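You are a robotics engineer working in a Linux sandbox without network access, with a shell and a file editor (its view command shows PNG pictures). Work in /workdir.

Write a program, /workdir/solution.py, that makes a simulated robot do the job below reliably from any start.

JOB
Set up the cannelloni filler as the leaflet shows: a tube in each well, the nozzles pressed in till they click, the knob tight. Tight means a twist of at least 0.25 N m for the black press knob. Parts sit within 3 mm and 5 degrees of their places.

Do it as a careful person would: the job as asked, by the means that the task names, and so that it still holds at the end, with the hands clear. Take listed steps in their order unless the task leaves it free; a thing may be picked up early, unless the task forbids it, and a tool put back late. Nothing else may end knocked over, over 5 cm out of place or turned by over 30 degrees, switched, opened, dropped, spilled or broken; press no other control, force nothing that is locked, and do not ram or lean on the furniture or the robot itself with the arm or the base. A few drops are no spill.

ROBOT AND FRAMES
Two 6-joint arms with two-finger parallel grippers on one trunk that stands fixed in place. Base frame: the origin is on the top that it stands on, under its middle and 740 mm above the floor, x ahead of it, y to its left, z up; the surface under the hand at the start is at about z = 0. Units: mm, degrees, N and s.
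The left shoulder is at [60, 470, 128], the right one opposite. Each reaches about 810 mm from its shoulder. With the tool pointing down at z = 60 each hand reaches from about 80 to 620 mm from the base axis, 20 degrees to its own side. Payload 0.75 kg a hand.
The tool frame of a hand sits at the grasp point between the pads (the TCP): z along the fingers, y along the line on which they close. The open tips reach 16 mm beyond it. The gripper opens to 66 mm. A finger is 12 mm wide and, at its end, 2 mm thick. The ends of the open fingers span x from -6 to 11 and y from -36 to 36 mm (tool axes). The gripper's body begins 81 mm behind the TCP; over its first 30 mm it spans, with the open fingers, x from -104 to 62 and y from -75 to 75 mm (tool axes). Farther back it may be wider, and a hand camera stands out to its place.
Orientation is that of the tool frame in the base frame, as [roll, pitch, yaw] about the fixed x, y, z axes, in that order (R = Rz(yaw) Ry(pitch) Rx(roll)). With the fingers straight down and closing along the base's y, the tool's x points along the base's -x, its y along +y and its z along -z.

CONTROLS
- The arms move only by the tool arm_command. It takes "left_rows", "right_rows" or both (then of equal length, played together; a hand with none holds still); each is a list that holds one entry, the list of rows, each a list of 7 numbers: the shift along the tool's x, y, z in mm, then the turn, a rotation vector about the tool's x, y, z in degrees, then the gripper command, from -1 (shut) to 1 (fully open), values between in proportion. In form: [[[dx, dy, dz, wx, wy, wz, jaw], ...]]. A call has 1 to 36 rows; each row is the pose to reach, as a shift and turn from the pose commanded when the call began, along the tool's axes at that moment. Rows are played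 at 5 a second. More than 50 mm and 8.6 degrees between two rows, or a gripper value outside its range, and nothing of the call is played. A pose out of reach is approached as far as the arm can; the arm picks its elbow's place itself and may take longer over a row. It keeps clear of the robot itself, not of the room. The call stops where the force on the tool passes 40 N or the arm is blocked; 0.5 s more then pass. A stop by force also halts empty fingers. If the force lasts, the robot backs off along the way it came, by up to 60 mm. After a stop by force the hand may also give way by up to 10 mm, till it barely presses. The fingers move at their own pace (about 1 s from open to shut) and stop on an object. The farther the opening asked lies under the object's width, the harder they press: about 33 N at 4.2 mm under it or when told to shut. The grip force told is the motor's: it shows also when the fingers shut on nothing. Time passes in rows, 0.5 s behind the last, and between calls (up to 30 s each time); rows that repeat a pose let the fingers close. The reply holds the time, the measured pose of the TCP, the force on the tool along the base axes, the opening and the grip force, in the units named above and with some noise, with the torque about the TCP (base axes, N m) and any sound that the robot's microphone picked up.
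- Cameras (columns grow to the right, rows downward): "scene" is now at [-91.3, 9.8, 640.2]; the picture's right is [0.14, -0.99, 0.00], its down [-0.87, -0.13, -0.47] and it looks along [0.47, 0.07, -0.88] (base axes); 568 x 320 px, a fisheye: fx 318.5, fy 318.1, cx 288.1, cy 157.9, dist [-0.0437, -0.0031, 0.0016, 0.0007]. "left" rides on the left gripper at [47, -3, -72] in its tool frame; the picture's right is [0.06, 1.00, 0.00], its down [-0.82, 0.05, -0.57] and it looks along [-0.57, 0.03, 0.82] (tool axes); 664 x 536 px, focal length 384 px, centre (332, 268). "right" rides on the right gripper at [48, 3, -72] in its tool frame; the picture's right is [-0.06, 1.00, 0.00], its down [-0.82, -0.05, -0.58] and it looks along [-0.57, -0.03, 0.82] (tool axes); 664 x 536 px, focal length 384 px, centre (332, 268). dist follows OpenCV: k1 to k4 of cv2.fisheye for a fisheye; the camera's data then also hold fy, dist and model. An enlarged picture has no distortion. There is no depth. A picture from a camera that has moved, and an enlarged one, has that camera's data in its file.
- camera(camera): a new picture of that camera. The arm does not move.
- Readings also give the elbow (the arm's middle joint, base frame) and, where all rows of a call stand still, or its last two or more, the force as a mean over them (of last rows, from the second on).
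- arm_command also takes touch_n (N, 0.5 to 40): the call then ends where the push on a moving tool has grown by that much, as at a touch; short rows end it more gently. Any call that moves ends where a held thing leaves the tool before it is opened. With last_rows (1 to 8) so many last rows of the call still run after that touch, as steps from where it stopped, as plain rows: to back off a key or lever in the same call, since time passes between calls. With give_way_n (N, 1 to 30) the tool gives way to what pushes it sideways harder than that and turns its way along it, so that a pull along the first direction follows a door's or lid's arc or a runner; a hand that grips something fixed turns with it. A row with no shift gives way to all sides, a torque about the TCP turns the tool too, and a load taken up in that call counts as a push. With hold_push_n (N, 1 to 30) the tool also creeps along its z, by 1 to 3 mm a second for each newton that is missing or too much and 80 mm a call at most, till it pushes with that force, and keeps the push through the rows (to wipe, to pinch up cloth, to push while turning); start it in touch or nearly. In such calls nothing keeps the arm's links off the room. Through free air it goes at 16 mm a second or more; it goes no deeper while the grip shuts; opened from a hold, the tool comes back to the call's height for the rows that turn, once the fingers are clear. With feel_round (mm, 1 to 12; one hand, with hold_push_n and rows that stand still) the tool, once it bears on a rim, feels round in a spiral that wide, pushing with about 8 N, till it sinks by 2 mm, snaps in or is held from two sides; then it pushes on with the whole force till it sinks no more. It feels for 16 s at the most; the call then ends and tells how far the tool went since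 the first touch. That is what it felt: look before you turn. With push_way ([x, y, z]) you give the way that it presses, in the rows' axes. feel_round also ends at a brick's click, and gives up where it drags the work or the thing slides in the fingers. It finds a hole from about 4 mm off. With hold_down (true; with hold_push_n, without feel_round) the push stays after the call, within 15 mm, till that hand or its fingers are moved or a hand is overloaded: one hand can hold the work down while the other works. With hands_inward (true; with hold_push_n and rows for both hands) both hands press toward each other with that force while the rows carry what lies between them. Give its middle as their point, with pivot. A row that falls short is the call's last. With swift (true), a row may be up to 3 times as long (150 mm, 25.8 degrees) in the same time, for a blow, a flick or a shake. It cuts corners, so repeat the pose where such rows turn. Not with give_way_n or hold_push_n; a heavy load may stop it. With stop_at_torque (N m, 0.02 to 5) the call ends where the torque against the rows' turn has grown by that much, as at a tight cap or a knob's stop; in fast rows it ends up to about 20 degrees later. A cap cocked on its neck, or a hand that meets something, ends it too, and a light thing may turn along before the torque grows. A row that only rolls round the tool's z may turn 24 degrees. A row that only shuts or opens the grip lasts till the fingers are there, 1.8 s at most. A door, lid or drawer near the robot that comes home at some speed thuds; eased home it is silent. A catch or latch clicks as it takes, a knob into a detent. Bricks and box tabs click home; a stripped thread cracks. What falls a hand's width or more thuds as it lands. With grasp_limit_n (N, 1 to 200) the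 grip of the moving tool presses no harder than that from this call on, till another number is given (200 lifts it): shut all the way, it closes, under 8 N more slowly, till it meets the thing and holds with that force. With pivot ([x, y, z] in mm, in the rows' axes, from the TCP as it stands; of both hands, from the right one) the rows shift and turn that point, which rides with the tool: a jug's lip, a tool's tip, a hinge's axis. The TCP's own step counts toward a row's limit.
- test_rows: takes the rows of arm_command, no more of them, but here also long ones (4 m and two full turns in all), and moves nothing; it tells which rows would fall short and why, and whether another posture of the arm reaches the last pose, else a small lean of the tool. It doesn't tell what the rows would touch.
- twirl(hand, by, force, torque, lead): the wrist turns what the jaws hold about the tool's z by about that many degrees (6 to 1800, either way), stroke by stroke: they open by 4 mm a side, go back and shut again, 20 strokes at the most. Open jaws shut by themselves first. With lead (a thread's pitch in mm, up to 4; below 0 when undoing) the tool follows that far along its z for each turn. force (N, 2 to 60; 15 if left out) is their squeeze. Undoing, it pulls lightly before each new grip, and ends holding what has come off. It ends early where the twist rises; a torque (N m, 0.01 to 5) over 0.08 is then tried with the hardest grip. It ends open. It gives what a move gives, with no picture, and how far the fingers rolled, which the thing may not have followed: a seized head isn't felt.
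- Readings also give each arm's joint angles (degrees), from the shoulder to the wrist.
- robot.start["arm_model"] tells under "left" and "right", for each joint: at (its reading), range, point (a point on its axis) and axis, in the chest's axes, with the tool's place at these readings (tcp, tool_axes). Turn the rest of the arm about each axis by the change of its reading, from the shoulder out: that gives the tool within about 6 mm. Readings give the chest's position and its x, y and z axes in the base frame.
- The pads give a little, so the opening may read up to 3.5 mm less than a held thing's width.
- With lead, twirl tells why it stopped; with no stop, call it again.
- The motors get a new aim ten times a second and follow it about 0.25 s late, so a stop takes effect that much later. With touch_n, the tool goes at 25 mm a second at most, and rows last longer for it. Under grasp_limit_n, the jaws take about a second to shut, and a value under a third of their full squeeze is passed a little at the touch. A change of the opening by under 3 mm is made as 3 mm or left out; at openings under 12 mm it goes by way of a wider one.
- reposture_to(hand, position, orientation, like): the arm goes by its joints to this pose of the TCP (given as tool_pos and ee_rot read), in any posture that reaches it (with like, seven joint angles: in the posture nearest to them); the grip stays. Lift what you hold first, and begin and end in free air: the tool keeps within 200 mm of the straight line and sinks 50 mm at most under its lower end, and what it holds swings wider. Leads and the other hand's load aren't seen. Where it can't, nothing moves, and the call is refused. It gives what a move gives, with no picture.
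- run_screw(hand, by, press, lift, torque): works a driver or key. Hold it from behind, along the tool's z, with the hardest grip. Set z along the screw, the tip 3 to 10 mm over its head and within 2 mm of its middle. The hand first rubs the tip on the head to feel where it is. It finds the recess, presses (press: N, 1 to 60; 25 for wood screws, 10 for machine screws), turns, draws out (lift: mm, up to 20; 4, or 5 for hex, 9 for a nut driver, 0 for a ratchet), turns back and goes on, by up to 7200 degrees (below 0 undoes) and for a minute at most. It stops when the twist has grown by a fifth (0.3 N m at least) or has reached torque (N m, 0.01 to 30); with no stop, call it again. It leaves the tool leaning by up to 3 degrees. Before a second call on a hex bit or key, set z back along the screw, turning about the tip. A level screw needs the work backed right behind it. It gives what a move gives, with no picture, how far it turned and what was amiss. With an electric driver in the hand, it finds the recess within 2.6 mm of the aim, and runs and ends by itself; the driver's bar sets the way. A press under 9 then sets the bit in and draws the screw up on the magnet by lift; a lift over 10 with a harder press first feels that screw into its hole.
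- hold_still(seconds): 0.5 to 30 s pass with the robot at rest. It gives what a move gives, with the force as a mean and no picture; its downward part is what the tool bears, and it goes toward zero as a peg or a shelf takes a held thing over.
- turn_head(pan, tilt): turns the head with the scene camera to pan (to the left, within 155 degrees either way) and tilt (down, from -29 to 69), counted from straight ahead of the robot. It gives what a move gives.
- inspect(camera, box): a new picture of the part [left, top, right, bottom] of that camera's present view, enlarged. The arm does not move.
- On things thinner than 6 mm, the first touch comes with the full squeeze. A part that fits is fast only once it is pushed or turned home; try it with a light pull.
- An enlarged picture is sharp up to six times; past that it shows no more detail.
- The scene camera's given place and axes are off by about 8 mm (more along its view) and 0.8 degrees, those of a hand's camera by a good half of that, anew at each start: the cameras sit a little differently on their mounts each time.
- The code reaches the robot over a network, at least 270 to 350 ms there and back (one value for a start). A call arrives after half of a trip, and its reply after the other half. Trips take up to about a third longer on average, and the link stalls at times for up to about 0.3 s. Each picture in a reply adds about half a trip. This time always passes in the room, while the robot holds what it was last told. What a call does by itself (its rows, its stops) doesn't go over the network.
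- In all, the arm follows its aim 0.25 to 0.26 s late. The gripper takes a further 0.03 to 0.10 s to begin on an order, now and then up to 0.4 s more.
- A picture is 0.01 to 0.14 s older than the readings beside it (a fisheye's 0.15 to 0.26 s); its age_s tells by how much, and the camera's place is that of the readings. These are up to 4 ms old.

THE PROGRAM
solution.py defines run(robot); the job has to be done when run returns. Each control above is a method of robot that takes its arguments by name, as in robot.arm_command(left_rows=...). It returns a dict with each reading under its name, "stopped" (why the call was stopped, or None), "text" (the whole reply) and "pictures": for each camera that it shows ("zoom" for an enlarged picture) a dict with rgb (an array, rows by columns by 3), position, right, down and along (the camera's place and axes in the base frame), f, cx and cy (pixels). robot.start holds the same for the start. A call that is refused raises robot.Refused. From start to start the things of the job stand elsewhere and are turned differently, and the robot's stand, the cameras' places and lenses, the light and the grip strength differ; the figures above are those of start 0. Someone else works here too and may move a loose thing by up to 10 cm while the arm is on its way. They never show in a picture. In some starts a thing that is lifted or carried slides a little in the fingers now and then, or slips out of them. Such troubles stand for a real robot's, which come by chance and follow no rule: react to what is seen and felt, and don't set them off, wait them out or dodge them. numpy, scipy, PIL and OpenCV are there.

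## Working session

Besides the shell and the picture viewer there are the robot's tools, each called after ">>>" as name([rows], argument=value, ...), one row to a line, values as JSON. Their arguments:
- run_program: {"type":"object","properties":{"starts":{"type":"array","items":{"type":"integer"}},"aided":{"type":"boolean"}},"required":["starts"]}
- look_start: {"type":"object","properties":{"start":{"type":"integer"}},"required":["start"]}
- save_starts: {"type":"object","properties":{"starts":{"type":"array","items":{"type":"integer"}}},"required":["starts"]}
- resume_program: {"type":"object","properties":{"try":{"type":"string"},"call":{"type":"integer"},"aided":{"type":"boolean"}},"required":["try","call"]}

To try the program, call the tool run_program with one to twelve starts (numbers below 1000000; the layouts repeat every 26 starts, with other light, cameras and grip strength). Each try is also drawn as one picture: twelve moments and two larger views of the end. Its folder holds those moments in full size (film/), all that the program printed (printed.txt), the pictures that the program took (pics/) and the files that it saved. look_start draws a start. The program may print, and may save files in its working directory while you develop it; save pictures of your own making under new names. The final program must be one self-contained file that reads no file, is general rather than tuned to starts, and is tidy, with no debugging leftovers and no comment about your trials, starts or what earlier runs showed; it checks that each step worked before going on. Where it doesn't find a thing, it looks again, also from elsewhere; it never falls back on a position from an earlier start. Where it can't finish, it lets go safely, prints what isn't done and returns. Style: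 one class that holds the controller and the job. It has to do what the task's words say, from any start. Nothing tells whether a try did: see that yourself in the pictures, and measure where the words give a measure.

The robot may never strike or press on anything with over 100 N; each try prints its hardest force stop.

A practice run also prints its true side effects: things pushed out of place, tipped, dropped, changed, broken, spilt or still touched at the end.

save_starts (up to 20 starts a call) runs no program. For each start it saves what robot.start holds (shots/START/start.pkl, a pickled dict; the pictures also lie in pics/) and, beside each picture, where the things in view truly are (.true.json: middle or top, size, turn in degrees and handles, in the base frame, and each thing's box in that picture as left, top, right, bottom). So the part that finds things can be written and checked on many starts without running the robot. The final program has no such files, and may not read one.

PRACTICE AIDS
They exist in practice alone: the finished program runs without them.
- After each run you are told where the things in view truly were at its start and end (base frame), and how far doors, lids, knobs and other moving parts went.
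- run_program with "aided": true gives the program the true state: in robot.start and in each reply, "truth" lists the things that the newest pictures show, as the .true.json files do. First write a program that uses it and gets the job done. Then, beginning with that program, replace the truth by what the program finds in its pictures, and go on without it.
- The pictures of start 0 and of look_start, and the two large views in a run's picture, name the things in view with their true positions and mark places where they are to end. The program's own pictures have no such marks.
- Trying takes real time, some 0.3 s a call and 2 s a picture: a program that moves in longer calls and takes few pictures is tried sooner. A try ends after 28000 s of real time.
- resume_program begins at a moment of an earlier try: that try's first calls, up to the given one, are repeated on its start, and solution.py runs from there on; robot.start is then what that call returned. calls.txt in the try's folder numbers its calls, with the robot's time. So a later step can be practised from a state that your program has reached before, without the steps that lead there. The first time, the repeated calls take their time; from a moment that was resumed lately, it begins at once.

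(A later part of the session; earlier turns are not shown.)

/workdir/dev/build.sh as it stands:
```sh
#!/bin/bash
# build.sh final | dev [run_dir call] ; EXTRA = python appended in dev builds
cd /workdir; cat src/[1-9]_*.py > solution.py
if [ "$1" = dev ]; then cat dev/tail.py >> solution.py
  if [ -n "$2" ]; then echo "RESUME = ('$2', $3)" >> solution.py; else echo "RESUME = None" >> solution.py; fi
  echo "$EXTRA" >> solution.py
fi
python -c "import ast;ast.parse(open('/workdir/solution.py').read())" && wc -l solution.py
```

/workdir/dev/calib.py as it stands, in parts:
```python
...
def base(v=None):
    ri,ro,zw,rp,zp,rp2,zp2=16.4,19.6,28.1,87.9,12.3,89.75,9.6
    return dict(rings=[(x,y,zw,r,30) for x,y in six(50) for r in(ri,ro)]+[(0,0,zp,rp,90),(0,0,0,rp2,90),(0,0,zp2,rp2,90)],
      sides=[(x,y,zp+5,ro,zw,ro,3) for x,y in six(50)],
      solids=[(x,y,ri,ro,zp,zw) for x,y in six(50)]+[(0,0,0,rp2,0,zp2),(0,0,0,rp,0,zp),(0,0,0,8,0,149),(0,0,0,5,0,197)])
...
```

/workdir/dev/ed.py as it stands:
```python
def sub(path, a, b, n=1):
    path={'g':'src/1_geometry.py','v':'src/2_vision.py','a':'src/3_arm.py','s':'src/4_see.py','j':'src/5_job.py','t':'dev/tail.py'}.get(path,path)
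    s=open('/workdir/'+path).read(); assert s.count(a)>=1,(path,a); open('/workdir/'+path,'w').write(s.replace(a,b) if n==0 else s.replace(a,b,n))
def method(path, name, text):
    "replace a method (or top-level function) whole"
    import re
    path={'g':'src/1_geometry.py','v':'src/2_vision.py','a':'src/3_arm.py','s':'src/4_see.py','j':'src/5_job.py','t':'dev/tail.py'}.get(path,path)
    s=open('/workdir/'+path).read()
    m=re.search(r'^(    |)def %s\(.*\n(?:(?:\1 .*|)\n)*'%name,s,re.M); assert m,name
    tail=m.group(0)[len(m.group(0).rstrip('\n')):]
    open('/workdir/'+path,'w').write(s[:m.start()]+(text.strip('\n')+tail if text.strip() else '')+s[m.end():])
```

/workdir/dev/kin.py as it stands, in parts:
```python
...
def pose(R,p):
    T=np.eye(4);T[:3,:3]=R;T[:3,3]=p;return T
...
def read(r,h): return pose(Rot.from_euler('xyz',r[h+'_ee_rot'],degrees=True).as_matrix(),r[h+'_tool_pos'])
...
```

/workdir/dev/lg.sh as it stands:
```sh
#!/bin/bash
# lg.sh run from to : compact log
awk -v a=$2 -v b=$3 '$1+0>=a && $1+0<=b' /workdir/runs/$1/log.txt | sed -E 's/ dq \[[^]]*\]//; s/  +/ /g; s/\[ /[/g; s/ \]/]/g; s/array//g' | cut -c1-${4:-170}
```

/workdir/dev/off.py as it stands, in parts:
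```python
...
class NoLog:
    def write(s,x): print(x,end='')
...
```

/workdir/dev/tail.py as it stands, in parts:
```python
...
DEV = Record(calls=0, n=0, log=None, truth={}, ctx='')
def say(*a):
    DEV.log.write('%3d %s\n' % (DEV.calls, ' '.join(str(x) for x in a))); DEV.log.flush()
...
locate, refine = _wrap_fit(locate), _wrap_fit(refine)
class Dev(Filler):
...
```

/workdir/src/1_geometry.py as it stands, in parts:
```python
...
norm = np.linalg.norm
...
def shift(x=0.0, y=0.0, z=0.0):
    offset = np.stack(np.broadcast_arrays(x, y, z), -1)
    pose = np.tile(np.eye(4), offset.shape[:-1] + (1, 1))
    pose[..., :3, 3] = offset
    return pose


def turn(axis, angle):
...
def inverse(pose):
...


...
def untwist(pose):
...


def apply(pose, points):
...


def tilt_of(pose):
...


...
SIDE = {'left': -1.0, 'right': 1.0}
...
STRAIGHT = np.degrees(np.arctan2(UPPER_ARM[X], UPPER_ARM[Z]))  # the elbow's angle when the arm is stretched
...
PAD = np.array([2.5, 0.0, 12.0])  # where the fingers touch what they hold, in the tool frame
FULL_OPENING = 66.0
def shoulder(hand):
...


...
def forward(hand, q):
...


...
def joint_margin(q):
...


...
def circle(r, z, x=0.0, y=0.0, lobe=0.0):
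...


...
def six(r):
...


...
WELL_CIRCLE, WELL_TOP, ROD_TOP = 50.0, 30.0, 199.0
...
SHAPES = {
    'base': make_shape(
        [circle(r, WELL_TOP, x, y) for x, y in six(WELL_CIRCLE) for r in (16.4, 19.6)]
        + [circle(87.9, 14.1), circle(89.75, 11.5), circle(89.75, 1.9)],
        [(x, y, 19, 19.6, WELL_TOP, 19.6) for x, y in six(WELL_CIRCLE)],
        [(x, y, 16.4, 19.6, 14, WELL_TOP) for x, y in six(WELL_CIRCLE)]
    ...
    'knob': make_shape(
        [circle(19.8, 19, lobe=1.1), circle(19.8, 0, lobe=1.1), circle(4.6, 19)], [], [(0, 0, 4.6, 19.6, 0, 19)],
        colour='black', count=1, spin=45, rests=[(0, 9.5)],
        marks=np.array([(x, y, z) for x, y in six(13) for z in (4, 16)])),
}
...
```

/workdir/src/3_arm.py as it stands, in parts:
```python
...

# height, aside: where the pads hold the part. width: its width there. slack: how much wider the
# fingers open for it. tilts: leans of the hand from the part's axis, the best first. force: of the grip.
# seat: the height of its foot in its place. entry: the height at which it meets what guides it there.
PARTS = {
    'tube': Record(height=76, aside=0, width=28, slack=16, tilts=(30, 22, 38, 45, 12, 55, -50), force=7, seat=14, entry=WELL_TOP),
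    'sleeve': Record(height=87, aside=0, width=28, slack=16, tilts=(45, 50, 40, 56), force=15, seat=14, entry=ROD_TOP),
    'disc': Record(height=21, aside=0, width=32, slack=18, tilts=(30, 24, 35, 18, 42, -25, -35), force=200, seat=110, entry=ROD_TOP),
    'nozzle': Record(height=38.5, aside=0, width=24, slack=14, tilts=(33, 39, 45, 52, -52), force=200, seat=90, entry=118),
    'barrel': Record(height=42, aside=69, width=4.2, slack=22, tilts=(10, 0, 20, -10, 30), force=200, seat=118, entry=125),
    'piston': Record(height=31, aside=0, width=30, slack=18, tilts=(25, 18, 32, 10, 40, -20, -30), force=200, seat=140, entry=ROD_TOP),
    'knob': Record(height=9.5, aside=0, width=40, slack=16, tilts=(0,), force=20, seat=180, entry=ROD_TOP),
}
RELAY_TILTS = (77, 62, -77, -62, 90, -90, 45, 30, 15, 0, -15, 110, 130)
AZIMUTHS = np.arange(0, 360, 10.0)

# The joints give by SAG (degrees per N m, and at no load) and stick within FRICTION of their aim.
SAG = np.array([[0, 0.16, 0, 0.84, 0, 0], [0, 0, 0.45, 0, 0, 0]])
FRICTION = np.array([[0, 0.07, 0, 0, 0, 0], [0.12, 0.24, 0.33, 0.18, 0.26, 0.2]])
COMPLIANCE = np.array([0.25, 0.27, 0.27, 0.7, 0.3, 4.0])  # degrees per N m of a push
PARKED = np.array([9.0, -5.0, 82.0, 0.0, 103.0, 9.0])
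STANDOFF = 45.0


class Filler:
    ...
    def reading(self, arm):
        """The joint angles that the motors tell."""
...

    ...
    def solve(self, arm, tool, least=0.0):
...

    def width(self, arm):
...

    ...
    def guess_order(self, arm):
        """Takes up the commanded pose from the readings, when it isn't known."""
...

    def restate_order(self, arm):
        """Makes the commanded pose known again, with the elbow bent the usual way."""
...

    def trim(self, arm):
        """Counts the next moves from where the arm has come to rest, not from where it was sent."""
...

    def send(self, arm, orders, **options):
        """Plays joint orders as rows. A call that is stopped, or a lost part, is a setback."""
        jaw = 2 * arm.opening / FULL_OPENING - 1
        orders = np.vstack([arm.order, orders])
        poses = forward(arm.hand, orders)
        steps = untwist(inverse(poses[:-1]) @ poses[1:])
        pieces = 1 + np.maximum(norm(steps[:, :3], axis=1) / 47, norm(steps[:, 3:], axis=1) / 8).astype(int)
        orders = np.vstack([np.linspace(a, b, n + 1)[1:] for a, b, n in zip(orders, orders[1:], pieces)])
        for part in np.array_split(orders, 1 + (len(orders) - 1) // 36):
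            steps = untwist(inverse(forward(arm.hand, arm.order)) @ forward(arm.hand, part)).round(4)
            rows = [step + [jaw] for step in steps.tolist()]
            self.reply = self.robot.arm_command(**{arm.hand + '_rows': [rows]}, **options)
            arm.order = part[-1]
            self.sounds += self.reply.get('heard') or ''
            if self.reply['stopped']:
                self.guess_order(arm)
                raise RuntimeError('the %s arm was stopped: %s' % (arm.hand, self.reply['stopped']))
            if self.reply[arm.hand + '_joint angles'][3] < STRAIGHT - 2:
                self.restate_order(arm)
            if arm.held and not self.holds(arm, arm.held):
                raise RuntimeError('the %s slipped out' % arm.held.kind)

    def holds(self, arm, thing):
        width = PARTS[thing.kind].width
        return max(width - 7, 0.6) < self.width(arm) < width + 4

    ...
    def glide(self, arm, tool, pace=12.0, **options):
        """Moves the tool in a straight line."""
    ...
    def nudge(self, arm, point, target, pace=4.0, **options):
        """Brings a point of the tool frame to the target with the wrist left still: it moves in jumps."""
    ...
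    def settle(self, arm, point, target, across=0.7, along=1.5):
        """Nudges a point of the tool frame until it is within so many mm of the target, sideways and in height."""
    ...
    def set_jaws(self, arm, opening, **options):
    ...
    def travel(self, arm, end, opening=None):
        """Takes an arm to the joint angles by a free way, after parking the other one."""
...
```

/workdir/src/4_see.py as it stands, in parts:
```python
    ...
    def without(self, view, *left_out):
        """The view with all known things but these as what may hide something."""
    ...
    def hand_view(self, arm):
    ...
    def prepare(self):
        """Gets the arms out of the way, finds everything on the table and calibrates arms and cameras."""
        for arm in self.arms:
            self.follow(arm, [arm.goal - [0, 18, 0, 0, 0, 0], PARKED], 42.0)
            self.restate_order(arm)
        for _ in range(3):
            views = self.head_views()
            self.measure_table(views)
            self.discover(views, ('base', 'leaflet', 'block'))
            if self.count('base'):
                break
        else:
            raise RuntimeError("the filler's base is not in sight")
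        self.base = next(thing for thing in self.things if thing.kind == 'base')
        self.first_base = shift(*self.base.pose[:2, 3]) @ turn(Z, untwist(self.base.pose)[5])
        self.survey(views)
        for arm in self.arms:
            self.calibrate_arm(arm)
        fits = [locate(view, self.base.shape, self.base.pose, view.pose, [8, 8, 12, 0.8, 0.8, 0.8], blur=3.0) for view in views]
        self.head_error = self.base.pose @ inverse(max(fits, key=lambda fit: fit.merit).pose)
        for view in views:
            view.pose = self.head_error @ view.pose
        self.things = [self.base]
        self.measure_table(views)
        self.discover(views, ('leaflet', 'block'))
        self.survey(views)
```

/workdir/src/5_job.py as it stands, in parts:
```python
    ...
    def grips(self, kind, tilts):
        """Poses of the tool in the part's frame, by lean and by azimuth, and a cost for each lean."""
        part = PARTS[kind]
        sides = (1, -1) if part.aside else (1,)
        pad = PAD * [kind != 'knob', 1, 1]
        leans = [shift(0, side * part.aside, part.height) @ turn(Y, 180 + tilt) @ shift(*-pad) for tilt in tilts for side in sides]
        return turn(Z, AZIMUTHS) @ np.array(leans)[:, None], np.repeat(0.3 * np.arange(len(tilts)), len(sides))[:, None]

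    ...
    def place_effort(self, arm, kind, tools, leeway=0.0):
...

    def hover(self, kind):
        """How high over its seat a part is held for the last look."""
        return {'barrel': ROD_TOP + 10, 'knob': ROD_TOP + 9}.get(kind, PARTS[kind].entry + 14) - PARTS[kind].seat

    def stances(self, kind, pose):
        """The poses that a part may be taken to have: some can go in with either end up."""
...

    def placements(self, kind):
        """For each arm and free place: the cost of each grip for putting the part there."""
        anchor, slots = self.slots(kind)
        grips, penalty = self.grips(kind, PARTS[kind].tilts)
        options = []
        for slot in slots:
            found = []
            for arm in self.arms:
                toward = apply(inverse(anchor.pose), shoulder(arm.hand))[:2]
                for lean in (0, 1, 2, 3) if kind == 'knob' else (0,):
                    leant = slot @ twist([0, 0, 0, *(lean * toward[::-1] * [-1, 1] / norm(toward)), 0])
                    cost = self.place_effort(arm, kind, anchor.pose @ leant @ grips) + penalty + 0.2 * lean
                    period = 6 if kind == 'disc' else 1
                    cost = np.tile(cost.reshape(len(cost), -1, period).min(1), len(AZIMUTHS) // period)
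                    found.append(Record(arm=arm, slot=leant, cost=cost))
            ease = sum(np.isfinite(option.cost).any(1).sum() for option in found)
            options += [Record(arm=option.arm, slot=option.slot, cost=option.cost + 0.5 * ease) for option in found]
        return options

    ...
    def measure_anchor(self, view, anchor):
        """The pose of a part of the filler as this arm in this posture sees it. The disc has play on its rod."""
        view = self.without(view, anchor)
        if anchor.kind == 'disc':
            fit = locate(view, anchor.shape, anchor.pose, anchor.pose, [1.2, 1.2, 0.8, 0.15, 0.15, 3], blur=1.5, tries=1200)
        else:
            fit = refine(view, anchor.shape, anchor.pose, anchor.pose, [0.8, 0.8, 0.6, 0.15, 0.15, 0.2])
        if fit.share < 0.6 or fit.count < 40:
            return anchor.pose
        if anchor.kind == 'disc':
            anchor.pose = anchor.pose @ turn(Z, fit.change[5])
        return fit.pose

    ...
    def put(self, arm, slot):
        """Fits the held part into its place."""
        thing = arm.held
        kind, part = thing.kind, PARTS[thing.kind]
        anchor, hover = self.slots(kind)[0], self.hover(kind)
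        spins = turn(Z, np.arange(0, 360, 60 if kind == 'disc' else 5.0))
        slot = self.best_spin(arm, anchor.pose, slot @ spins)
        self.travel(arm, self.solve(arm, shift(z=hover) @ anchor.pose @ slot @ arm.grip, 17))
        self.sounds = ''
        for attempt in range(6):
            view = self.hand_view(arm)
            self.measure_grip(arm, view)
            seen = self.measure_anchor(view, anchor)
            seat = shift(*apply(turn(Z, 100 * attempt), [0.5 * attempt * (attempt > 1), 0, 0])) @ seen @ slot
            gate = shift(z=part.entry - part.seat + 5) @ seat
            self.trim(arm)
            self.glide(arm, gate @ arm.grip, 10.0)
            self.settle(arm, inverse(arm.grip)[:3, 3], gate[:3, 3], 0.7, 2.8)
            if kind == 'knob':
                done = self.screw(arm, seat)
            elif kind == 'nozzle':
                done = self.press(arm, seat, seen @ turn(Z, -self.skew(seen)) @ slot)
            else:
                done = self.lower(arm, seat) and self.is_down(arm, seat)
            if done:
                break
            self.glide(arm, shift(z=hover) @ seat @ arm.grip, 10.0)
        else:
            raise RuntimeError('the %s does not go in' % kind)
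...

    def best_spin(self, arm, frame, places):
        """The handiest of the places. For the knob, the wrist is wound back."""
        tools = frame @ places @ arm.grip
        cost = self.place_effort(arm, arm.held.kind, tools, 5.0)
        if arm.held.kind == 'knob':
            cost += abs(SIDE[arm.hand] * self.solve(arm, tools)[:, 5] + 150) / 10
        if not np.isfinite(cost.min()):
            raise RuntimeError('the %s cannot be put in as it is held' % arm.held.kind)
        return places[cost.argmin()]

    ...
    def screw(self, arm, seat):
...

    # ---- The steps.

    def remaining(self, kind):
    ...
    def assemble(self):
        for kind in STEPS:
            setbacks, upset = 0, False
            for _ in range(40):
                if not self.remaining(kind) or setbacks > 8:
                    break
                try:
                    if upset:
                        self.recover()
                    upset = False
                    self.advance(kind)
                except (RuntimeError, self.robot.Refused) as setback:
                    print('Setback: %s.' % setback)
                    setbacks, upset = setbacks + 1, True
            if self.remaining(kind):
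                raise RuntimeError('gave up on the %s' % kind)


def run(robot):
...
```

```bash
cd /workdir && python - <<'E'
import sys; sys.path.insert(0,'dev')
from ed import *
sub('g',"""        [circle(19.8, 19, lobe=1.1), circle(19.8, 0, lobe=1.1), circle(4.6, 19)], [], [(0, 0, 4.6, 19.6, 0, 19)],
        colour='black', count=1, spin=45, rests=[(0, 9.5)],
        marks=np.array([(x, y, z) for x, y in six(13) for z in (4, 16)])),""",
"""        [circle(19.7, 19, lobe=1.1), circle(19.7, 5.3, lobe=1.1), circle(4.7, 19)], [],
        [(0, 0, 4.7, 19.5, 5.3, 19), (0, 0, 4.7, 10, 0, 5.3)], colour='black', count=1, spin=45, rests=[(0, 9.5)],
        marks=np.array([(x, y, z) for x, y in six(13) for z in (8, 16)])),""")
s=open('src/3_arm.py').read()
a=s.index("# height, aside:"); b=s.index("RELAY_TILTS =")
s=s[:a]+'''# height, aside: where the pads hold the part. width: its width there. slack: how much wider the
# fingers open for it. tilts: leans of the hand from the part's axis, the best first. force: of the grip.
# on: the part that its place is measured from. seat: the height of its foot in that place (the knob's:
# where its thread begins). entry: the height at which it meets what guides it there.
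PARTS = {
    'tube': Record(height=76, aside=0, width=28, slack=16, tilts=(30, 22, 38, 45, 12, 55, -50), force=7,
                   on='base', seat=14, entry=WELL_TOP),
    'sleeve': Record(height=87, aside=0, width=28, slack=16, tilts=(45, 50, 40, 56), force=15,
                     on='base', seat=14, entry=ROD_TOP),
    'disc': Record(height=21, aside=0, width=32, slack=18, tilts=(30, 24, 35, 18, 42, -25, -35), force=200,
                   on='base', seat=110, entry=ROD_TOP),
    'nozzle': Record(height=38.5, aside=0, width=24, slack=14, tilts=(33, 39, 45, 52, -52), force=200,
                     on='disc', seat=90, entry=118),
    'barrel': Record(height=42, aside=69, width=4.2, slack=22, tilts=(10, 0, 20, -10, 30), force=200,
                     on='disc', seat=118, entry=125),
    'piston': Record(height=31, aside=0, width=30, slack=18, tilts=(25, 18, 32, 10, 40, -20, -30), force=200,
                     on='base', seat=140, entry=ROD_TOP),
    'knob': Record(height=12, aside=0, width=40, slack=16, tilts=(18, 10, 26, 0, -15), force=200,
                   on='piston', seat=187, entry=ROD_TOP),
}
'''+s[b:]
open('src/3_arm.py','w').write(s)
method('j','slots','''
    def the(self, kind):
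        return next(thing for thing in self.things if thing.kind == kind)

    def slots(self, kind):
        """The thing that the kind of part is fitted to, and the free places in its frame."""
        part = PARTS[kind]
        anchor, seat = self.the(part.on), part.seat - (PARTS[part.on].seat if part.on in PARTS else 0)
        places = [shift(x, y, seat) for x, y in (six(WELL_CIRCLE) if SHAPES[kind].count == 6 else [(0, 0)])]
        taken = [thing.pose[:2, 3] for thing in self.things if thing.kind == kind and thing.placed]
        return anchor, [place for place in places if all(norm((anchor.pose @ place)[:2, 3] - spot) > 20 for spot in taken)]
''')
sub('s',"self.base = next(thing for thing in self.things if thing.kind == 'base')","self.base = self.the('base')")
sub('j',"""        pad = PAD * [kind != 'knob', 1, 1]
""","")
sub('j',"shift(*-pad)","shift(*-PAD)")
method('j','hover','''
    def hover(self, kind):
        """How high over its seat a part is held for the last look."""
        return (ROD_TOP + 10 if kind == 'barrel' else PARTS[kind].entry + 14) - PARTS[kind].seat
''')
method('j','placements','''
    def placements(self, kind):
        """For each arm and free place: the cost of each grip for putting the part there. Awkward places come first."""
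        anchor, slots = self.slots(kind)
        grips, penalty = self.grips(kind, PARTS[kind].tilts)
        period = 6 if kind == 'disc' else 1
        options = []
        for slot in slots:
            costs = [self.place_effort(arm, kind, anchor.pose @ slot @ grips) + penalty for arm in self.arms]
            costs = [np.tile(cost.reshape(len(cost), -1, period).min(1), len(AZIMUTHS) // period) for cost in costs]
            ease = sum(np.isfinite(cost).any(1).sum() for cost in costs)
            options += [Record(arm=arm, slot=slot, cost=cost + 0.5 * ease) for arm, cost in zip(self.arms, costs)]
        return options
''')
method('j','best_spin','''
    def best_spin(self, arm, frame, places):
        cost = self.place_effort(arm, arm.held.kind, frame @ places @ arm.grip, 5.0)
        if not np.isfinite(cost.min()):
            raise RuntimeError('the %s cannot be put in as it is held' % arm.held.kind)
        return places[cost.argmin()]
''')
sub('j',"""        if anchor.kind == 'disc':
            fit = locate(view, anchor.shape, anchor.pose, anchor.pose, [1.2, 1.2, 0.8, 0.15, 0.15, 3], blur=1.5, tries=1200)
        else:
            fit = refine(view, anchor.shape, anchor.pose, anchor.pose, [0.8, 0.8, 0.6, 0.15, 0.15, 0.2])""",
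"""        if anchor is self.base:
            fit = refine(view, anchor.shape, anchor.pose, anchor.pose, [0.8, 0.8, 0.6, 0.15, 0.15, 0.2])
        else:
            fit = locate(view, anchor.shape, anchor.pose, anchor.pose, [1.2, 1.2, 0.8, 0.15, 0.15, 3], blur=1.5, tries=1200)""")
sub('j',"""            if kind == 'knob':
                done = self.screw(arm, seat)
            elif kind == 'nozzle':""","""            if kind == 'nozzle':""")
method('j','screw','')
sub('j',"""    # ---- The steps.
""",'''    # ---- Tightening the knob.

    def over_knob(self, arm, knob):
        """The tool's pose round the knob with the wrist wound back, and as nearly along the rod as the arm reaches."""
        point = apply(knob.pose, [0, 0, PARTS['knob'].height])
        x, y, _ = point - shoulder(arm.hand)
        leans = turn(Z, np.degrees(np.arctan2(y, x))) @ turn(Y, 180 - np.arange(0, 6, 0.25))
        q = self.solve(arm, shift(*point) @ leans @ shift(z=-PAD[Z]))
        q[:, 5] = arm.offset[5] - SIDE[arm.hand] * STROKE / 2
        return self.tool(arm, q[np.argmax(joint_margin(q - arm.offset) > 0)])

    def roll(self, arm, angle, step, **options):
        """Turns the tool about its axis, clockwise as seen from behind, by about step degrees a row."""
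        change = SIDE[arm.hand] * angle * np.eye(6)[5]
        arm.goal = arm.goal + change
        self.send(arm, arm.order + np.linspace(0, 1, 2 + int(abs(angle) / step))[1:, None] * change, **options)

    def measure_knob(self, arm, knob):
        view = self.without(self.hand_view(arm), knob, self.base)
        fits = [locate(view, knob.shape, knob.pose @ turn(Z, spin), knob.pose, [1.2, 1.2, 1.5, 0.4, 0.4, 5], blur=1.2, tries=600)
                for spin in (0, 15, 30)]
        fit = max(fits, key=lambda fit: fit.merit)
        if fit.share < 0.55:
            raise RuntimeError('the knob is not on the rod')
        knob.pose = shift(*fit.pose[:3, 3]) @ turn(Z, untwist(fit.pose)[5])

    def tighten(self):
        pass

    # ---- The steps.
''')
sub('a',"STANDOFF = 45.0","STANDOFF = 45.0\nSTROKE = 300.0  # of the wrist, in turning the knob")
method('a','send','''
    def send(self, arm, orders, **options):
        """Plays joint orders as rows. A call that is stopped, or a lost part, is a setback."""
        jaw = 2 * arm.opening / FULL_OPENING - 1
        orders = np.vstack([arm.order, orders])
        poses = forward(arm.hand, orders)
        steps = untwist(inverse(poses[:-1]) @ poses[1:])
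        most = np.where(np.diff(orders[:, :5], axis=0).any(1), 8, 22)
        pieces = 1 + np.maximum(norm(steps[:, :3], axis=1) / 47, norm(steps[:, 3:], axis=1) / most).astype(int)
        orders = np.vstack([np.linspace(a, b, n + 1)[1:] for a, b, n in zip(orders, orders[1:], pieces)])
        for part in np.array_split(orders, 1 + (len(orders) - 1) // 36):
            steps = untwist(inverse(forward(arm.hand, arm.order)) @ forward(arm.hand, part)).round(4)
            rows = [step + [jaw] for step in steps.tolist()]
            self.reply = self.robot.arm_command(**{arm.hand + '_rows': [rows]}, **options)
            arm.order = part[-1]
            self.sounds += self.reply.get('heard') or ''
            if self.reply['stopped']:
                self.guess_order(arm)
                raise RuntimeError('the %s arm was stopped: %s' % (arm.hand, self.reply['stopped']))
            if self.reply[arm.hand + '_joint angles'][3] < STRAIGHT - 2:
                self.restate_order(arm)
            if arm.held and not self.holds(arm, arm.held):
                raise RuntimeError('the %s slipped out' % arm.held.kind)
''')
sub('j',"""            if self.remaining(kind):
                raise RuntimeError('gave up on the %s' % kind)
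""","""            if self.remaining(kind):
                raise RuntimeError('gave up on the %s' % kind)
        self.tighten()
""")
E
cat > /tmp/extra.py <<'E'
SKIP = ('tube',)
def _t(self):
    knob = self.the('knob'); arm = min(self.arms, key=lambda arm: norm(shoulder(arm.hand) - knob.pose[:3, 3])); axis = PAD * [0, 0, 1]
    def rep(tag): say('   >>', tag, 'pad', apply(self.tool(arm), axis) - self.base.pose[:3, 3], 'tilt %.1f' % (180 - tilt_of(self.tool(arm))), 'q3 %.1f q6 %.1f lag %.1f' % (self.reading(arm)[2], self.reading(arm)[5], self.reading(arm)[5] - arm.order[5]), 'T', self.reply[arm.hand + '_wrist_torque'][2], 'F', self.reply[arm.hand + '_ft_force'], self.reply.get('heard'), self.width(arm))
    def truth(): say('   TRUE', [(t['centre'], t['yaw'], t['tilt']) for t in DEV.truth if 'knob' in t['name']], 'seen', knob.pose[:3, 3] + [0, 0, 9.5])
    self.travel(arm, self.solve(arm, self.over_knob(arm, knob) @ shift(x=-30, z=-15)), 58)
    for stroke in range(10):
        self.measure_knob(arm, knob); truth()
        tool = self.over_knob(arm, knob)
        self.trim(arm); self.glide(arm, tool, 8.0); self.settle(arm, axis, apply(tool, axis), 0.9, 1.3); rep('at')
        self.set_jaws(arm, 0, grasp_limit_n=7); rep('shut')
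        self.trim(arm); self.nudge(arm, axis, apply(self.tool(arm), axis) - [0, 0, 2]); rep('down')
        try:
            for k in range(2):
                self.roll(arm, 150, 7, stop_at_torque=0.12); rep('turn')
        except RuntimeError as e:
            rep('STOP'); break
        self.set_jaws(arm, 56)
        self.roll(arm, -150, 20); self.roll(arm, -150, 20); rep('back')
    self.measure_knob(arm, knob); truth()
    self.set_jaws(arm, 0, grasp_limit_n=200); rep('hard')
    for k in range(30):
        if abs(self.reading(arm)[5]) > 165: break
        self.roll(arm, 2, 1); rep('step')
        if abs(self.reply[arm.hand + '_wrist_torque'][2]) > 0.9: break
    self.set_jaws(arm, 56); self.measure_knob(arm, knob); truth()
Dev.tighten = _t
E
EXTRA="$(cat /tmp/extra.py)" bash dev/build.sh dev 015_start10 248
```

```text
1559 solution.py
```

>>> resume_program(try="015_start10", call=248, aided=true)

```text
start 10: the program ran to its end; ended at 848 s after 130 calls; force stops 0; side effects: none; picture: runs/019_start10/film.png
truly, at the start (base frame, mm): cannelloni tube middle [250.0, 121.0, 45.0], turned 70.0 degrees; cannelloni tube middle [408.0, 51.0, 45.0], turned -21.0 degrees; cannelloni tube middle [387.0, 353.0, 45.0], turned 83.0 degrees; cannelloni tube middle [258.0, 182.0, 45.0], turned 24.0 degrees; cannelloni tube middle [449.0, -20.0, 45.0], turned 12.0 degrees; cannelloni tube middle [110.0, 86.0, 45.0], turned 10.0 degrees; black spacer sleeve middle [167.0, -179.0, 48.0], turned 132.0 degrees; white nozzle disc middle [416.0, 210.0, 15.0], turned 15.0 degrees; clear barrel middle [236.0, -539.0, 28.0], turned 89.0 degrees; blue piston middle [446.0, -273.0, 20.0], turned -96.0 degrees; red nozzle middle [301.0, -409.0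, 10.0], turned -47.0 degrees; red nozzle middle [271.0, 33.0, 10.0], turned -9.0 degrees; red nozzle middle [16.0, -249.0, 10.0], turned -111.0 degrees; red nozzle middle [147.0, -251.0, 10.0], turned 140.0 degrees; red nozzle middle [334.0, -254.0, 10.0], turned 114.0 degrees; red nozzle middle [112.0, -128.0, 10.0], turned 171.0 degrees
truly, at the end (base frame, mm): cannelloni tube middle [250.0, 121.0, 45.0], turned 70.0 degrees; cannelloni tube middle [408.0, 51.0, 45.0], turned -21.0 degrees; cannelloni tube middle [387.0, 353.0, 45.0], turned 83.0 degrees; cannelloni tube middle [258.0, 182.0, 45.0], turned 24.0 degrees; cannelloni tube middle [449.0, -20.0, 45.0], turned 12.0 degrees; cannelloni tube middle [110.0, 86.0, 45.0], turned 10.0 degrees; white nozzle disc middle [325.0, -90.0, 125.0], turned 92.0 degrees; clear barrel middle [325.0, -91.0, 145.0], turned -32.0 degrees; blue piston middle [325.0, -90.0, 160.0], turned -104.0 degrees; black press knob middle [325.0, -90.0, 189.0], turned 110.0 degrees; filler foot middle [325.0, -90.0, 99.0], turned -90.0 degrees; nozzle block middle [265.0, -290.0, 17.0], turned -90.0 degrees; leaflet middle [635.0, -91.0, 133.0], turned -91.0 degrees
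[378] placed 11 cpu 7 wall 652
```

```bash
cd /workdir && bash dev/lg.sh 019_start10 248 268 150; grep -E '>>|TRUE|TEXT' runs/019_start10/log.txt | sed -E 's/ dq \[[^]]*\]//; s/  +/ /g; s/\[ /[/g; s/ \]/]/g; s/array//g' | cut -c1-230
```

```text
248 ADVANCE knob cpu 0 wall 0
248 PLAN knob 0.1s ('right', ([517. , -455.4, 0.]), 'tilt 18', 'cost 5.9', 'slot', ([0., 0., 47.]))
249 travel/cross r 35 pad [513.7 -442.8 58.1] err [1.4 -0.5 3.2] F [0.7 0.7 2.5] w 55.5 0.0
250 fit refit knob share 0.85 n 78 [3.5 2. -1.1 0.1 0. -1.9]
251 pick/glide r 4 pad [516.9 -445.2 33.6] err [-1. 0.6 -2.1] F [-0.2 1.3 3.1] w 55.5 0.1
252 pick/glide r 6 pad [521.3 -452.6 11.5] err [0.8 0.8 0.6] F [1.8 0.6 2.4] w 55.5 0.1
253 settle/nudge r 3 pad [520.6 -454.8 10.7] err [-0. -1.4 -0.7] F [7.9 1.8 -1.2] w 55.5 0.0
254 settle/nudge r 3 pad [520. -452.5 10.5] err [-0.5 0.9 -0.2] F [7.1 1. -2.3] w 55.5 0.0
255 pick/set_jaws r 3 pad [520.5 -452.3 10.5] err [0.6 0.2 0.] F [8. 1.5 0.1] w 41.0 28.7
256 lift/glide r 6 pad [517.7 -452.6 33.] err [-2.3 -0.2 -2.5] F [0.5 0.1 -5.1] w 41.0 29.1
257 fit measure_grip knob share 0.79 n 79 [-0.1 0.1 -0.4 -0.2 0.6 0.7]
258 travel/cross r 35 pad [326.7 -90.9 223.2] err [0.6 0.7 -1.1] F [7.3 7.4 2.8] w 41.0 28.8
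259 fit measure_grip knob share 0.81 n 81 [0.1 -0. -0. -0.1 0.1 0.2]
259 fit measure_anchor piston share 1.00 n 75 [-0.2 0.2 -0.3 0. -0. -0.]
260 put/glide r 3 pad [326.7 -91.4 215.4] err [0.6 0.1 0.5] F [7.5 6.9 2.] w 41.0 28.7
261 lower/nudge r 6 pad [326.3 -90.9 203.4] err [0.1 0.3 1.5] F [0.6 0. 2.6] w 41.0 28.9
262 lower/nudge r 4 pad [326. -91.5 198.] err [-0.3 -0.4 1.6] F [0.1 -1.9 2.3] w 41.0 29.3
263 fit measure_grip knob share 0.92 n 93 [-0.5 -0.1 0.4 -0.6 0.4 0.6]
264 let_go/set_jaws r 3 pad [326.1 -91.4 196.7] err [-0.2 -0.3 0.2] F [1.1 0.4 2.5] w 49.0 0.0
265 let_go/glide r 7 pad [327.6 -103.8 237.6] err [-2.6 -1. -2.1] F [1. 1. -3.8] w 49.0 0.0
266 fit check knob share 0.85 n 84 [-0.3 -0.5 -0.3 -1.9 0.4 -0.9]
268 travel/cross r 46 pad [302.6 -103.2 213.9] err [0.9 0.3 -0.1] F [6.1 9.6 3.4] w 58.0 0.0
269 TRUE [([325.0, -90.0, 197.0], 144.0, 0)] seen [325.2 -91. 196.2]
271 >> at pad [-0.8 -0.2 198.8] tilt 0.3 q3 65.3 q6 -150.2 lag 0.1 T -0.01 F [-4.6, -7.5, -2.6] None 58.0
272 >> shut pad [-0.2 0.8 198.6] tilt 0.5 q3 65.0 q6 -150.2 lag 0.0 T -0.01 F [-4.4, -5.5, 0.8] None 39.0
273 >> down pad [-0.1 0.8 198.6] tilt 0.6 q3 65.1 q6 -150.4 lag -0.1 T -0.01 F [2.3, 3.6, 6.2] None 39.0
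274 >> turn pad [-0.2 0.1 197.5] tilt 0.5 q3 65.4 q6 -0.6 lag -0.4 T 0.05 F [-0.8, -1.3, 5.2] None 38.8
275 >> turn pad [-0.5 0.5 197.2] tilt 0.4 q3 65.3 q6 149.1 lag -0.6 T 0.08 F [-2.1, -2.9, 0.4] None 38.8
278 >> back pad [-0.4 -0.2 193.5] tilt 0.7 q3 65.6 q6 -149.9 lag 0.4 T 0.03 F [-0.1, 0.2, 1.1] None 55.8
279 TRUE [([325.0, -90.0, 196.0], -156.0, 0)] seen [324.8 -90.8 194.8]
282 >> at pad [-1.5 -0.3 196.8] tilt 0.7 q3 65.0 q6 -150.2 lag 0.2 T 0.01 F [-5.1, -7.0, -2.8] None 55.8
283 >> shut pad [-0.7 0.2 196.1] tilt 0.7 q3 64.7 q6 -150.4 lag 0.0 T -0.01 F [-5.3, -8.4, 0.0] None 41.5
284 >> down pad [-0.6 0.3 196.] tilt 0.8 q3 64.6 q6 -150.3 lag 0.0 T -0.04 F [1.2, -0.8, 9.9] None 41.5
285 >> turn pad [-0. 0.5 195.2] tilt 0.8 q3 64.7 q6 -0.9 lag -0.5 T 0.06 F [-0.4, -2.1, 0.8] None 41.5
286 >> turn pad [-0.4 0.1 194.7] tilt 0.9 q3 64.6 q6 149.1 lag -0.6 T 0.11 F [1.9, 0.3, 2.8] None 41.5
289 >> back pad [-1.9 1.7 193.6] tilt 0.9 q3 64.7 q6 -150.1 lag 0.3 T -0.05 F [1.9, 1.9, 3.0] None 56.5
290 TRUE [([325.0, -90.0, 195.0], -96.0, 0)] seen [324.9 -90.8 194.3]
292 >> at pad [-1.3 0.6 197.8] tilt 0.5 q3 65.7 q6 -149.9 lag -0.0 T 0.01 F [6.9, 9.0, 3.1] None 56.5
293 >> shut pad [-1. 0.2 197.7] tilt 0.5 q3 65.8 q6 -149.8 lag 0.1 T 0.0 F [5.5, 7.0, 0.6] None 40.5
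294 >> down pad [-0.9 0.1 197.6] tilt 0.6 q3 65.9 q6 -149.9 lag 0.0 T 0.0 F [0.8, 3.1, 6.0] None 40.5
295 >> turn pad [-0.7 0.1 196.1] tilt 0.6 q3 66.1 q6 -0.5 lag -0.6 T 0.07 F [0.1, 0.1, 0.0] None 39.0
296 >> turn pad [-0.3 1.8 195.6] tilt 0.8 q3 65.9 q6 149.6 lag -0.5 T 0.05 F [3.9, 4.9, 4.0] None 38.5
299 >> back pad [-1.1 -0.7 193.] tilt 0.4 q3 66.1 q6 -149.7 lag 0.2 T 0.04 F [-0.5, 1.2, 1.8] None 55.5
300 TRUE [([325.0, -90.0, 194.0], -25.0, 0)] seen [324.8 -91.1 192.5]
303 >> at pad [-1.4 -0.4 194.8] tilt 0.4 q3 65.6 q6 -150.7 lag -0.1 T 0.0 F [1.4, 0.9, 2.6] None 55.5
304 >> shut pad [-1.9 -0.4 191.4] tilt 1.1 q3 65.5 q6 -150.5 lag 0.2 T -0.07 F [-2.8, -3.9, -1.1] None 41.0
305 >> down pad [-1.9 -0.4 191.4] tilt 1.1 q3 65.5 q6 -150.6 lag 0.1 T -0.02 F [2.7, 2.5, 7.5] None 41.0
306 >> turn pad [0.1 1.2 190.4] tilt 0.7 q3 65.6 q6 -1.2 lag -0.6 T 0.11 F [2.4, 0.9, -1.0] None 41.0
307 >> turn pad [-0.4 -0.7 189.5] tilt 1.1 q3 65.7 q6 149.1 lag -0.3 T 0.03 F [4.4, 3.5, 8.7] None 41.0
310 >> back pad [-2.3 -1. 188.5] tilt 1.6 q3 65.8 q6 -150.3 lag 0.4 T 0.0 F [-4.9, -6.5, -2.7] None 56.0
311 TRUE [([325.0, -90.0, 193.0], 34.0, 0)] seen [325. -91. 192.1]
314 >> at pad [-0.8 -0.7 194.5] tilt 0.6 q3 66.8 q6 -150.0 lag 0.0 T 0.0 F [5.8, 9.6, 3.1] None 56.0
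315 >> shut pad [-2. -0.5 194.4] tilt 0.7 q3 67.0 q6 -150.0 lag 0.0 T 0.01 F [2.4, 3.8, 0.7] None 41.0
316 >> down pad [-1.9 -0.5 194.3] tilt 0.7 q3 67.0 q6 -150.0 lag 0.0 T 0.02 F [-3.6, -3.6, 0.8] None 41.0
317 >> turn pad [0.3 1.4 193.8] tilt 1.0 q3 66.7 q6 0.0 lag -0.0 T -0.03 F [1.5, 2.8, 0.0] None 41.0
318 >> turn pad [-0.4 2.4 193.3] tilt 1.2 q3 66.8 q6 149.3 lag -0.7 T 0.06 F [3.6, 6.5, 0.4] None 38.5
321 >> back pad [-0.3 -1.3 191.1] tilt 0.3 q3 66.8 q6 -149.9 lag 0.1 T 0.02 F [0.8, 1.2, 2.6] None 55.5
322 TRUE [([325.0, -90.0, 192.0], 110.0, 0)] seen [324.7 -91.1 190.7]
325 >> at pad [-1.1 0.7 193.7] tilt 0.4 q3 65.5 q6 -150.3 lag 0.2 T 0.03 F [-5.3, -8.1, -4.4] None 55.5
326 >> shut pad [-0.5 0.2 193.6] tilt 0.4 q3 65.6 q6 -150.5 lag 0.0 T 0.02 F [-5.9, -6.6, -0.4] None 41.0
327 >> down pad [-0.4 0.3 193.3] tilt 0.4 q3 65.7 q6 -150.7 lag -0.1 T -0.01 F [1.5, 1.3, 7.9] None 41.0
328 >> turn pad [-0.4 -0. 192.6] tilt 0.5 q3 65.7 q6 -1.0 lag -0.5 T 0.06 F [-2.3, -4.4, 1.3] None 41.0
329 >> turn pad [-0.7 0.5 192.2] tilt 0.5 q3 65.8 q6 149.0 lag -0.5 T 0.07 F [1.1, -0.5, 0.8] None 41.0
332 >> back pad [-1.2 0.1 187.5] tilt 1.1 q3 66.0 q6 -150.1 lag 0.4 T 0.02 F [-0.1, 0.2, 0.5] None 55.8
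333 TRUE [([325.0, -90.0, 191.0], 171.0, 0)] seen [324.6 -91.1 189.7]
335 >> at pad [-1.1 -0.9 193.] tilt 0.6 q3 67.1 q6 -150.0 lag -0.0 T 0.02 F [7.2, 9.5, 3.0] None 55.8
336 >> shut pad [-2.4 -0.6 192.7] tilt 0.6 q3 67.3 q6 -149.9 lag 0.1 T -0.01 F [3.3, 6.1, 0.5] None 41.0
337 >> down pad [-2.3 -0.7 192.6] tilt 0.6 q3 67.3 q6 -149.9 lag 0.1 T 0.0 F [1.6, 2.2, 9.9] None 41.0
338 >> turn pad [0.3 1.5 191.7] tilt 0.9 q3 66.9 q6 -0.4 lag -0.4 T 0.07 F [1.3, 2.2, -0.5] None 38.5
339 >> turn pad [-0.6 -1. 190.4] tilt 0.4 q3 67.1 q6 149.5 lag -0.6 T 0.05 F [-1.1, -0.7, -1.4] None 38.5
342 >> back pad [-1.6 -1.1 189.] tilt 0.4 q3 67.4 q6 -149.5 lag 0.5 T 0.04 F [0.6, 1.6, 0.7] None 56.5
343 TRUE [([325.0, -90.0, 190.0], -114.0, 0)] seen [324.4 -91.1 188.6]
347 >> at pad [-1.5 0.2 189.9] tilt 0.5 q3 66.3 q6 -150.8 lag 0.0 T -0.04 F [-3.0, -5.0, -2.2] None 56.5
348 >> shut pad [-0.7 -0.2 189.4] tilt 0.7 q3 66.1 q6 -150.9 lag -0.0 T 0.0 F [-6.9, -8.9, -0.2] None 41.0
349 >> down pad [-0.7 -0.2 189.3] tilt 0.6 q3 66.3 q6 -150.9 lag -0.0 T 0.02 F [-2.9, -3.1, 3.3] None 41.0
350 TEXT arm_command stopped in row 16 (right hand): the torque grew by the amount asked; the commanded pose is now the measured one stopped in row 16 (right hand): the torque grew by the amount asked; the commanded pose is now th
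350 >> STOP pad [-0.4 0.3 188.9] tilt 0.5 q3 66.3 q6 -47.1 lag 0.0 T -0.17 F [-1.8, -3.5, -2.2] None 41.0
351 TRUE [([325.0, -90.0, 189.0], 141.0, 0)] seen [325.2 -89.5 187.9]
352 >> hard pad [-0.2 0.1 188.9] tilt 0.6 q3 66.3 q6 -47.9 lag -0.8 T -0.03 F [-2.5, -4.5, -3.1] None 40.2
353 >> step pad [-0.2 0.1 188.9] tilt 0.6 q3 66.3 q6 -47.8 lag -2.7 T 0.19 F [-1.5, -2.4, -0.7] None 40.2
354 >> step pad [-0.2 0.1 188.9] tilt 0.5 q3 66.3 q6 -46.2 lag -3.1 T 0.2 F [-2.0, -2.6, 0.6] None 40.2
355 >> step pad [-0.2 0.1 188.9] tilt 0.5 q3 66.3 q6 -44.3 lag -3.2 T 0.3 F [-1.0, -2.1, 0.0] None 40.2
356 >> step pad [-0.2 0.1 188.9] tilt 0.6 q3 66.2 q6 -42.5 lag -3.4 T 0.31 F [-0.9, -2.9, 0.0] None 40.2
357 >> step pad [-0.2 0.1 188.9] tilt 0.5 q3 66.3 q6 -40.7 lag -3.6 T 0.33 F [-0.6, -2.2, -0.3] None 40.2
358 >> step pad [-0.2 0.1 188.9] tilt 0.5 q3 66.3 q6 -38.8 lag -3.7 T 0.36 F [-0.7, -2.6, -0.4] None 40.2
359 >> step pad [-0.2 0.1 188.9] tilt 0.5 q3 66.4 q6 -37.1 lag -4.0 T 0.41 F [-0.2, -1.9, -0.6] None 40.2
360 >> step pad [-0.2 0.1 188.9] tilt 0.5 q3 66.3 q6 -35.3 lag -4.3 T 0.46 F [-0.5, -1.4, 0.0] None 40.2
361 >> step pad [-0.2 0.1 188.9] tilt 0.4 q3 66.4 q6 -33.7 lag -4.7 T 0.47 F [-0.4, -1.7, 0.4] None 40.0
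362 >> step pad [-0.2 0.1 188.9] tilt 0.5 q3 66.4 q6 -31.6 lag -4.6 T 0.56 F [0.7, -2.5, 0.2] None 40.2
363 >> step pad [-0.2 0.1 188.9] tilt 0.5 q3 66.3 q6 -30.1 lag -5.0 T 0.62 F [0.2, -3.3, -0.2] None 40.2
364 >> step pad [-0.2 0.1 188.9] tilt 0.5 q3 66.3 q6 -28.5 lag -5.5 T 0.63 F [0.5, -1.8, 0.3] None 40.2
365 >> step pad [-0.2 0.1 188.9] tilt 0.5 q3 66.3 q6 -26.6 lag -5.6 T 0.68 F [0.8, -1.6, 1.0] None 40.2
366 >> step pad [-0.2 0.1 188.9] tilt 0.5 q3 66.3 q6 -25.1 lag -6.1 T 0.69 F [1.3, -2.1, 3.3] None 40.2
367 >> step pad [-0.2 0. 188.9] tilt 0.4 q3 66.4 q6 -23.3 lag -6.3 T 0.77 F [-0.5, -2.2, 2.7] None 40.2
368 >> step pad [-0.2 -0. 188.9] tilt 0.5 q3 66.3 q6 -21.6 lag -6.6 T 0.79 F [1.8, -1.0, 5.4] None 40.2
369 >> step pad [-0.3 -0.4 188.9] tilt 0.6 q3 66.3 q6 -19.5 lag -6.5 T 0.83 F [0.7, -2.3, 0.9] None 40.2
370 >> step pad [-0.7 -0.8 189.] tilt 0.8 q3 66.3 q6 -17.1 lag -6.1 T 0.73 F [-1.8, -4.9, -1.2] None 40.5
371 >> step pad [-0.9 -1.3 189.] tilt 0.9 q3 66.3 q6 -15.1 lag -6.1 T 0.8 F [0.3, -2.5, 5.2] None 40.5
372 >> step pad [-0.9 -1.4 189.1] tilt 1.0 q3 66.3 q6 -13.8 lag -6.8 T 0.86 F [1.4, -1.7, 8.4] None 40.5
373 >> step pad [-1.1 -1.7 189.2] tilt 1.1 q3 66.2 q6 -11.8 lag -6.8 T 0.9 F [-0.7, -4.4, 5.8] None 40.5
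374 >> step pad [-2.1 -2.7 189.] tilt 1.3 q3 66.4 q6 -8.0 lag -4.9 T 0.54 F [-1.0, -4.5, 7.6] None 40.5
375 >> step pad [-2.1 -2.7 189.] tilt 1.3 q3 66.4 q6 -7.6 lag -6.5 T 0.81 F [-2.4, -7.9, 2.0] None 40.5
376 >> step pad [-2.2 -2.6 189.] tilt 1.3 q3 66.5 q6 -6.2 lag -7.1 T 0.93 F [-2.1, -6.9, 1.4] None 40.5
378 TRUE [([325.0, -90.0, 189.0], 110.0, 0)] seen [326.3 -89.5 187.8]
```

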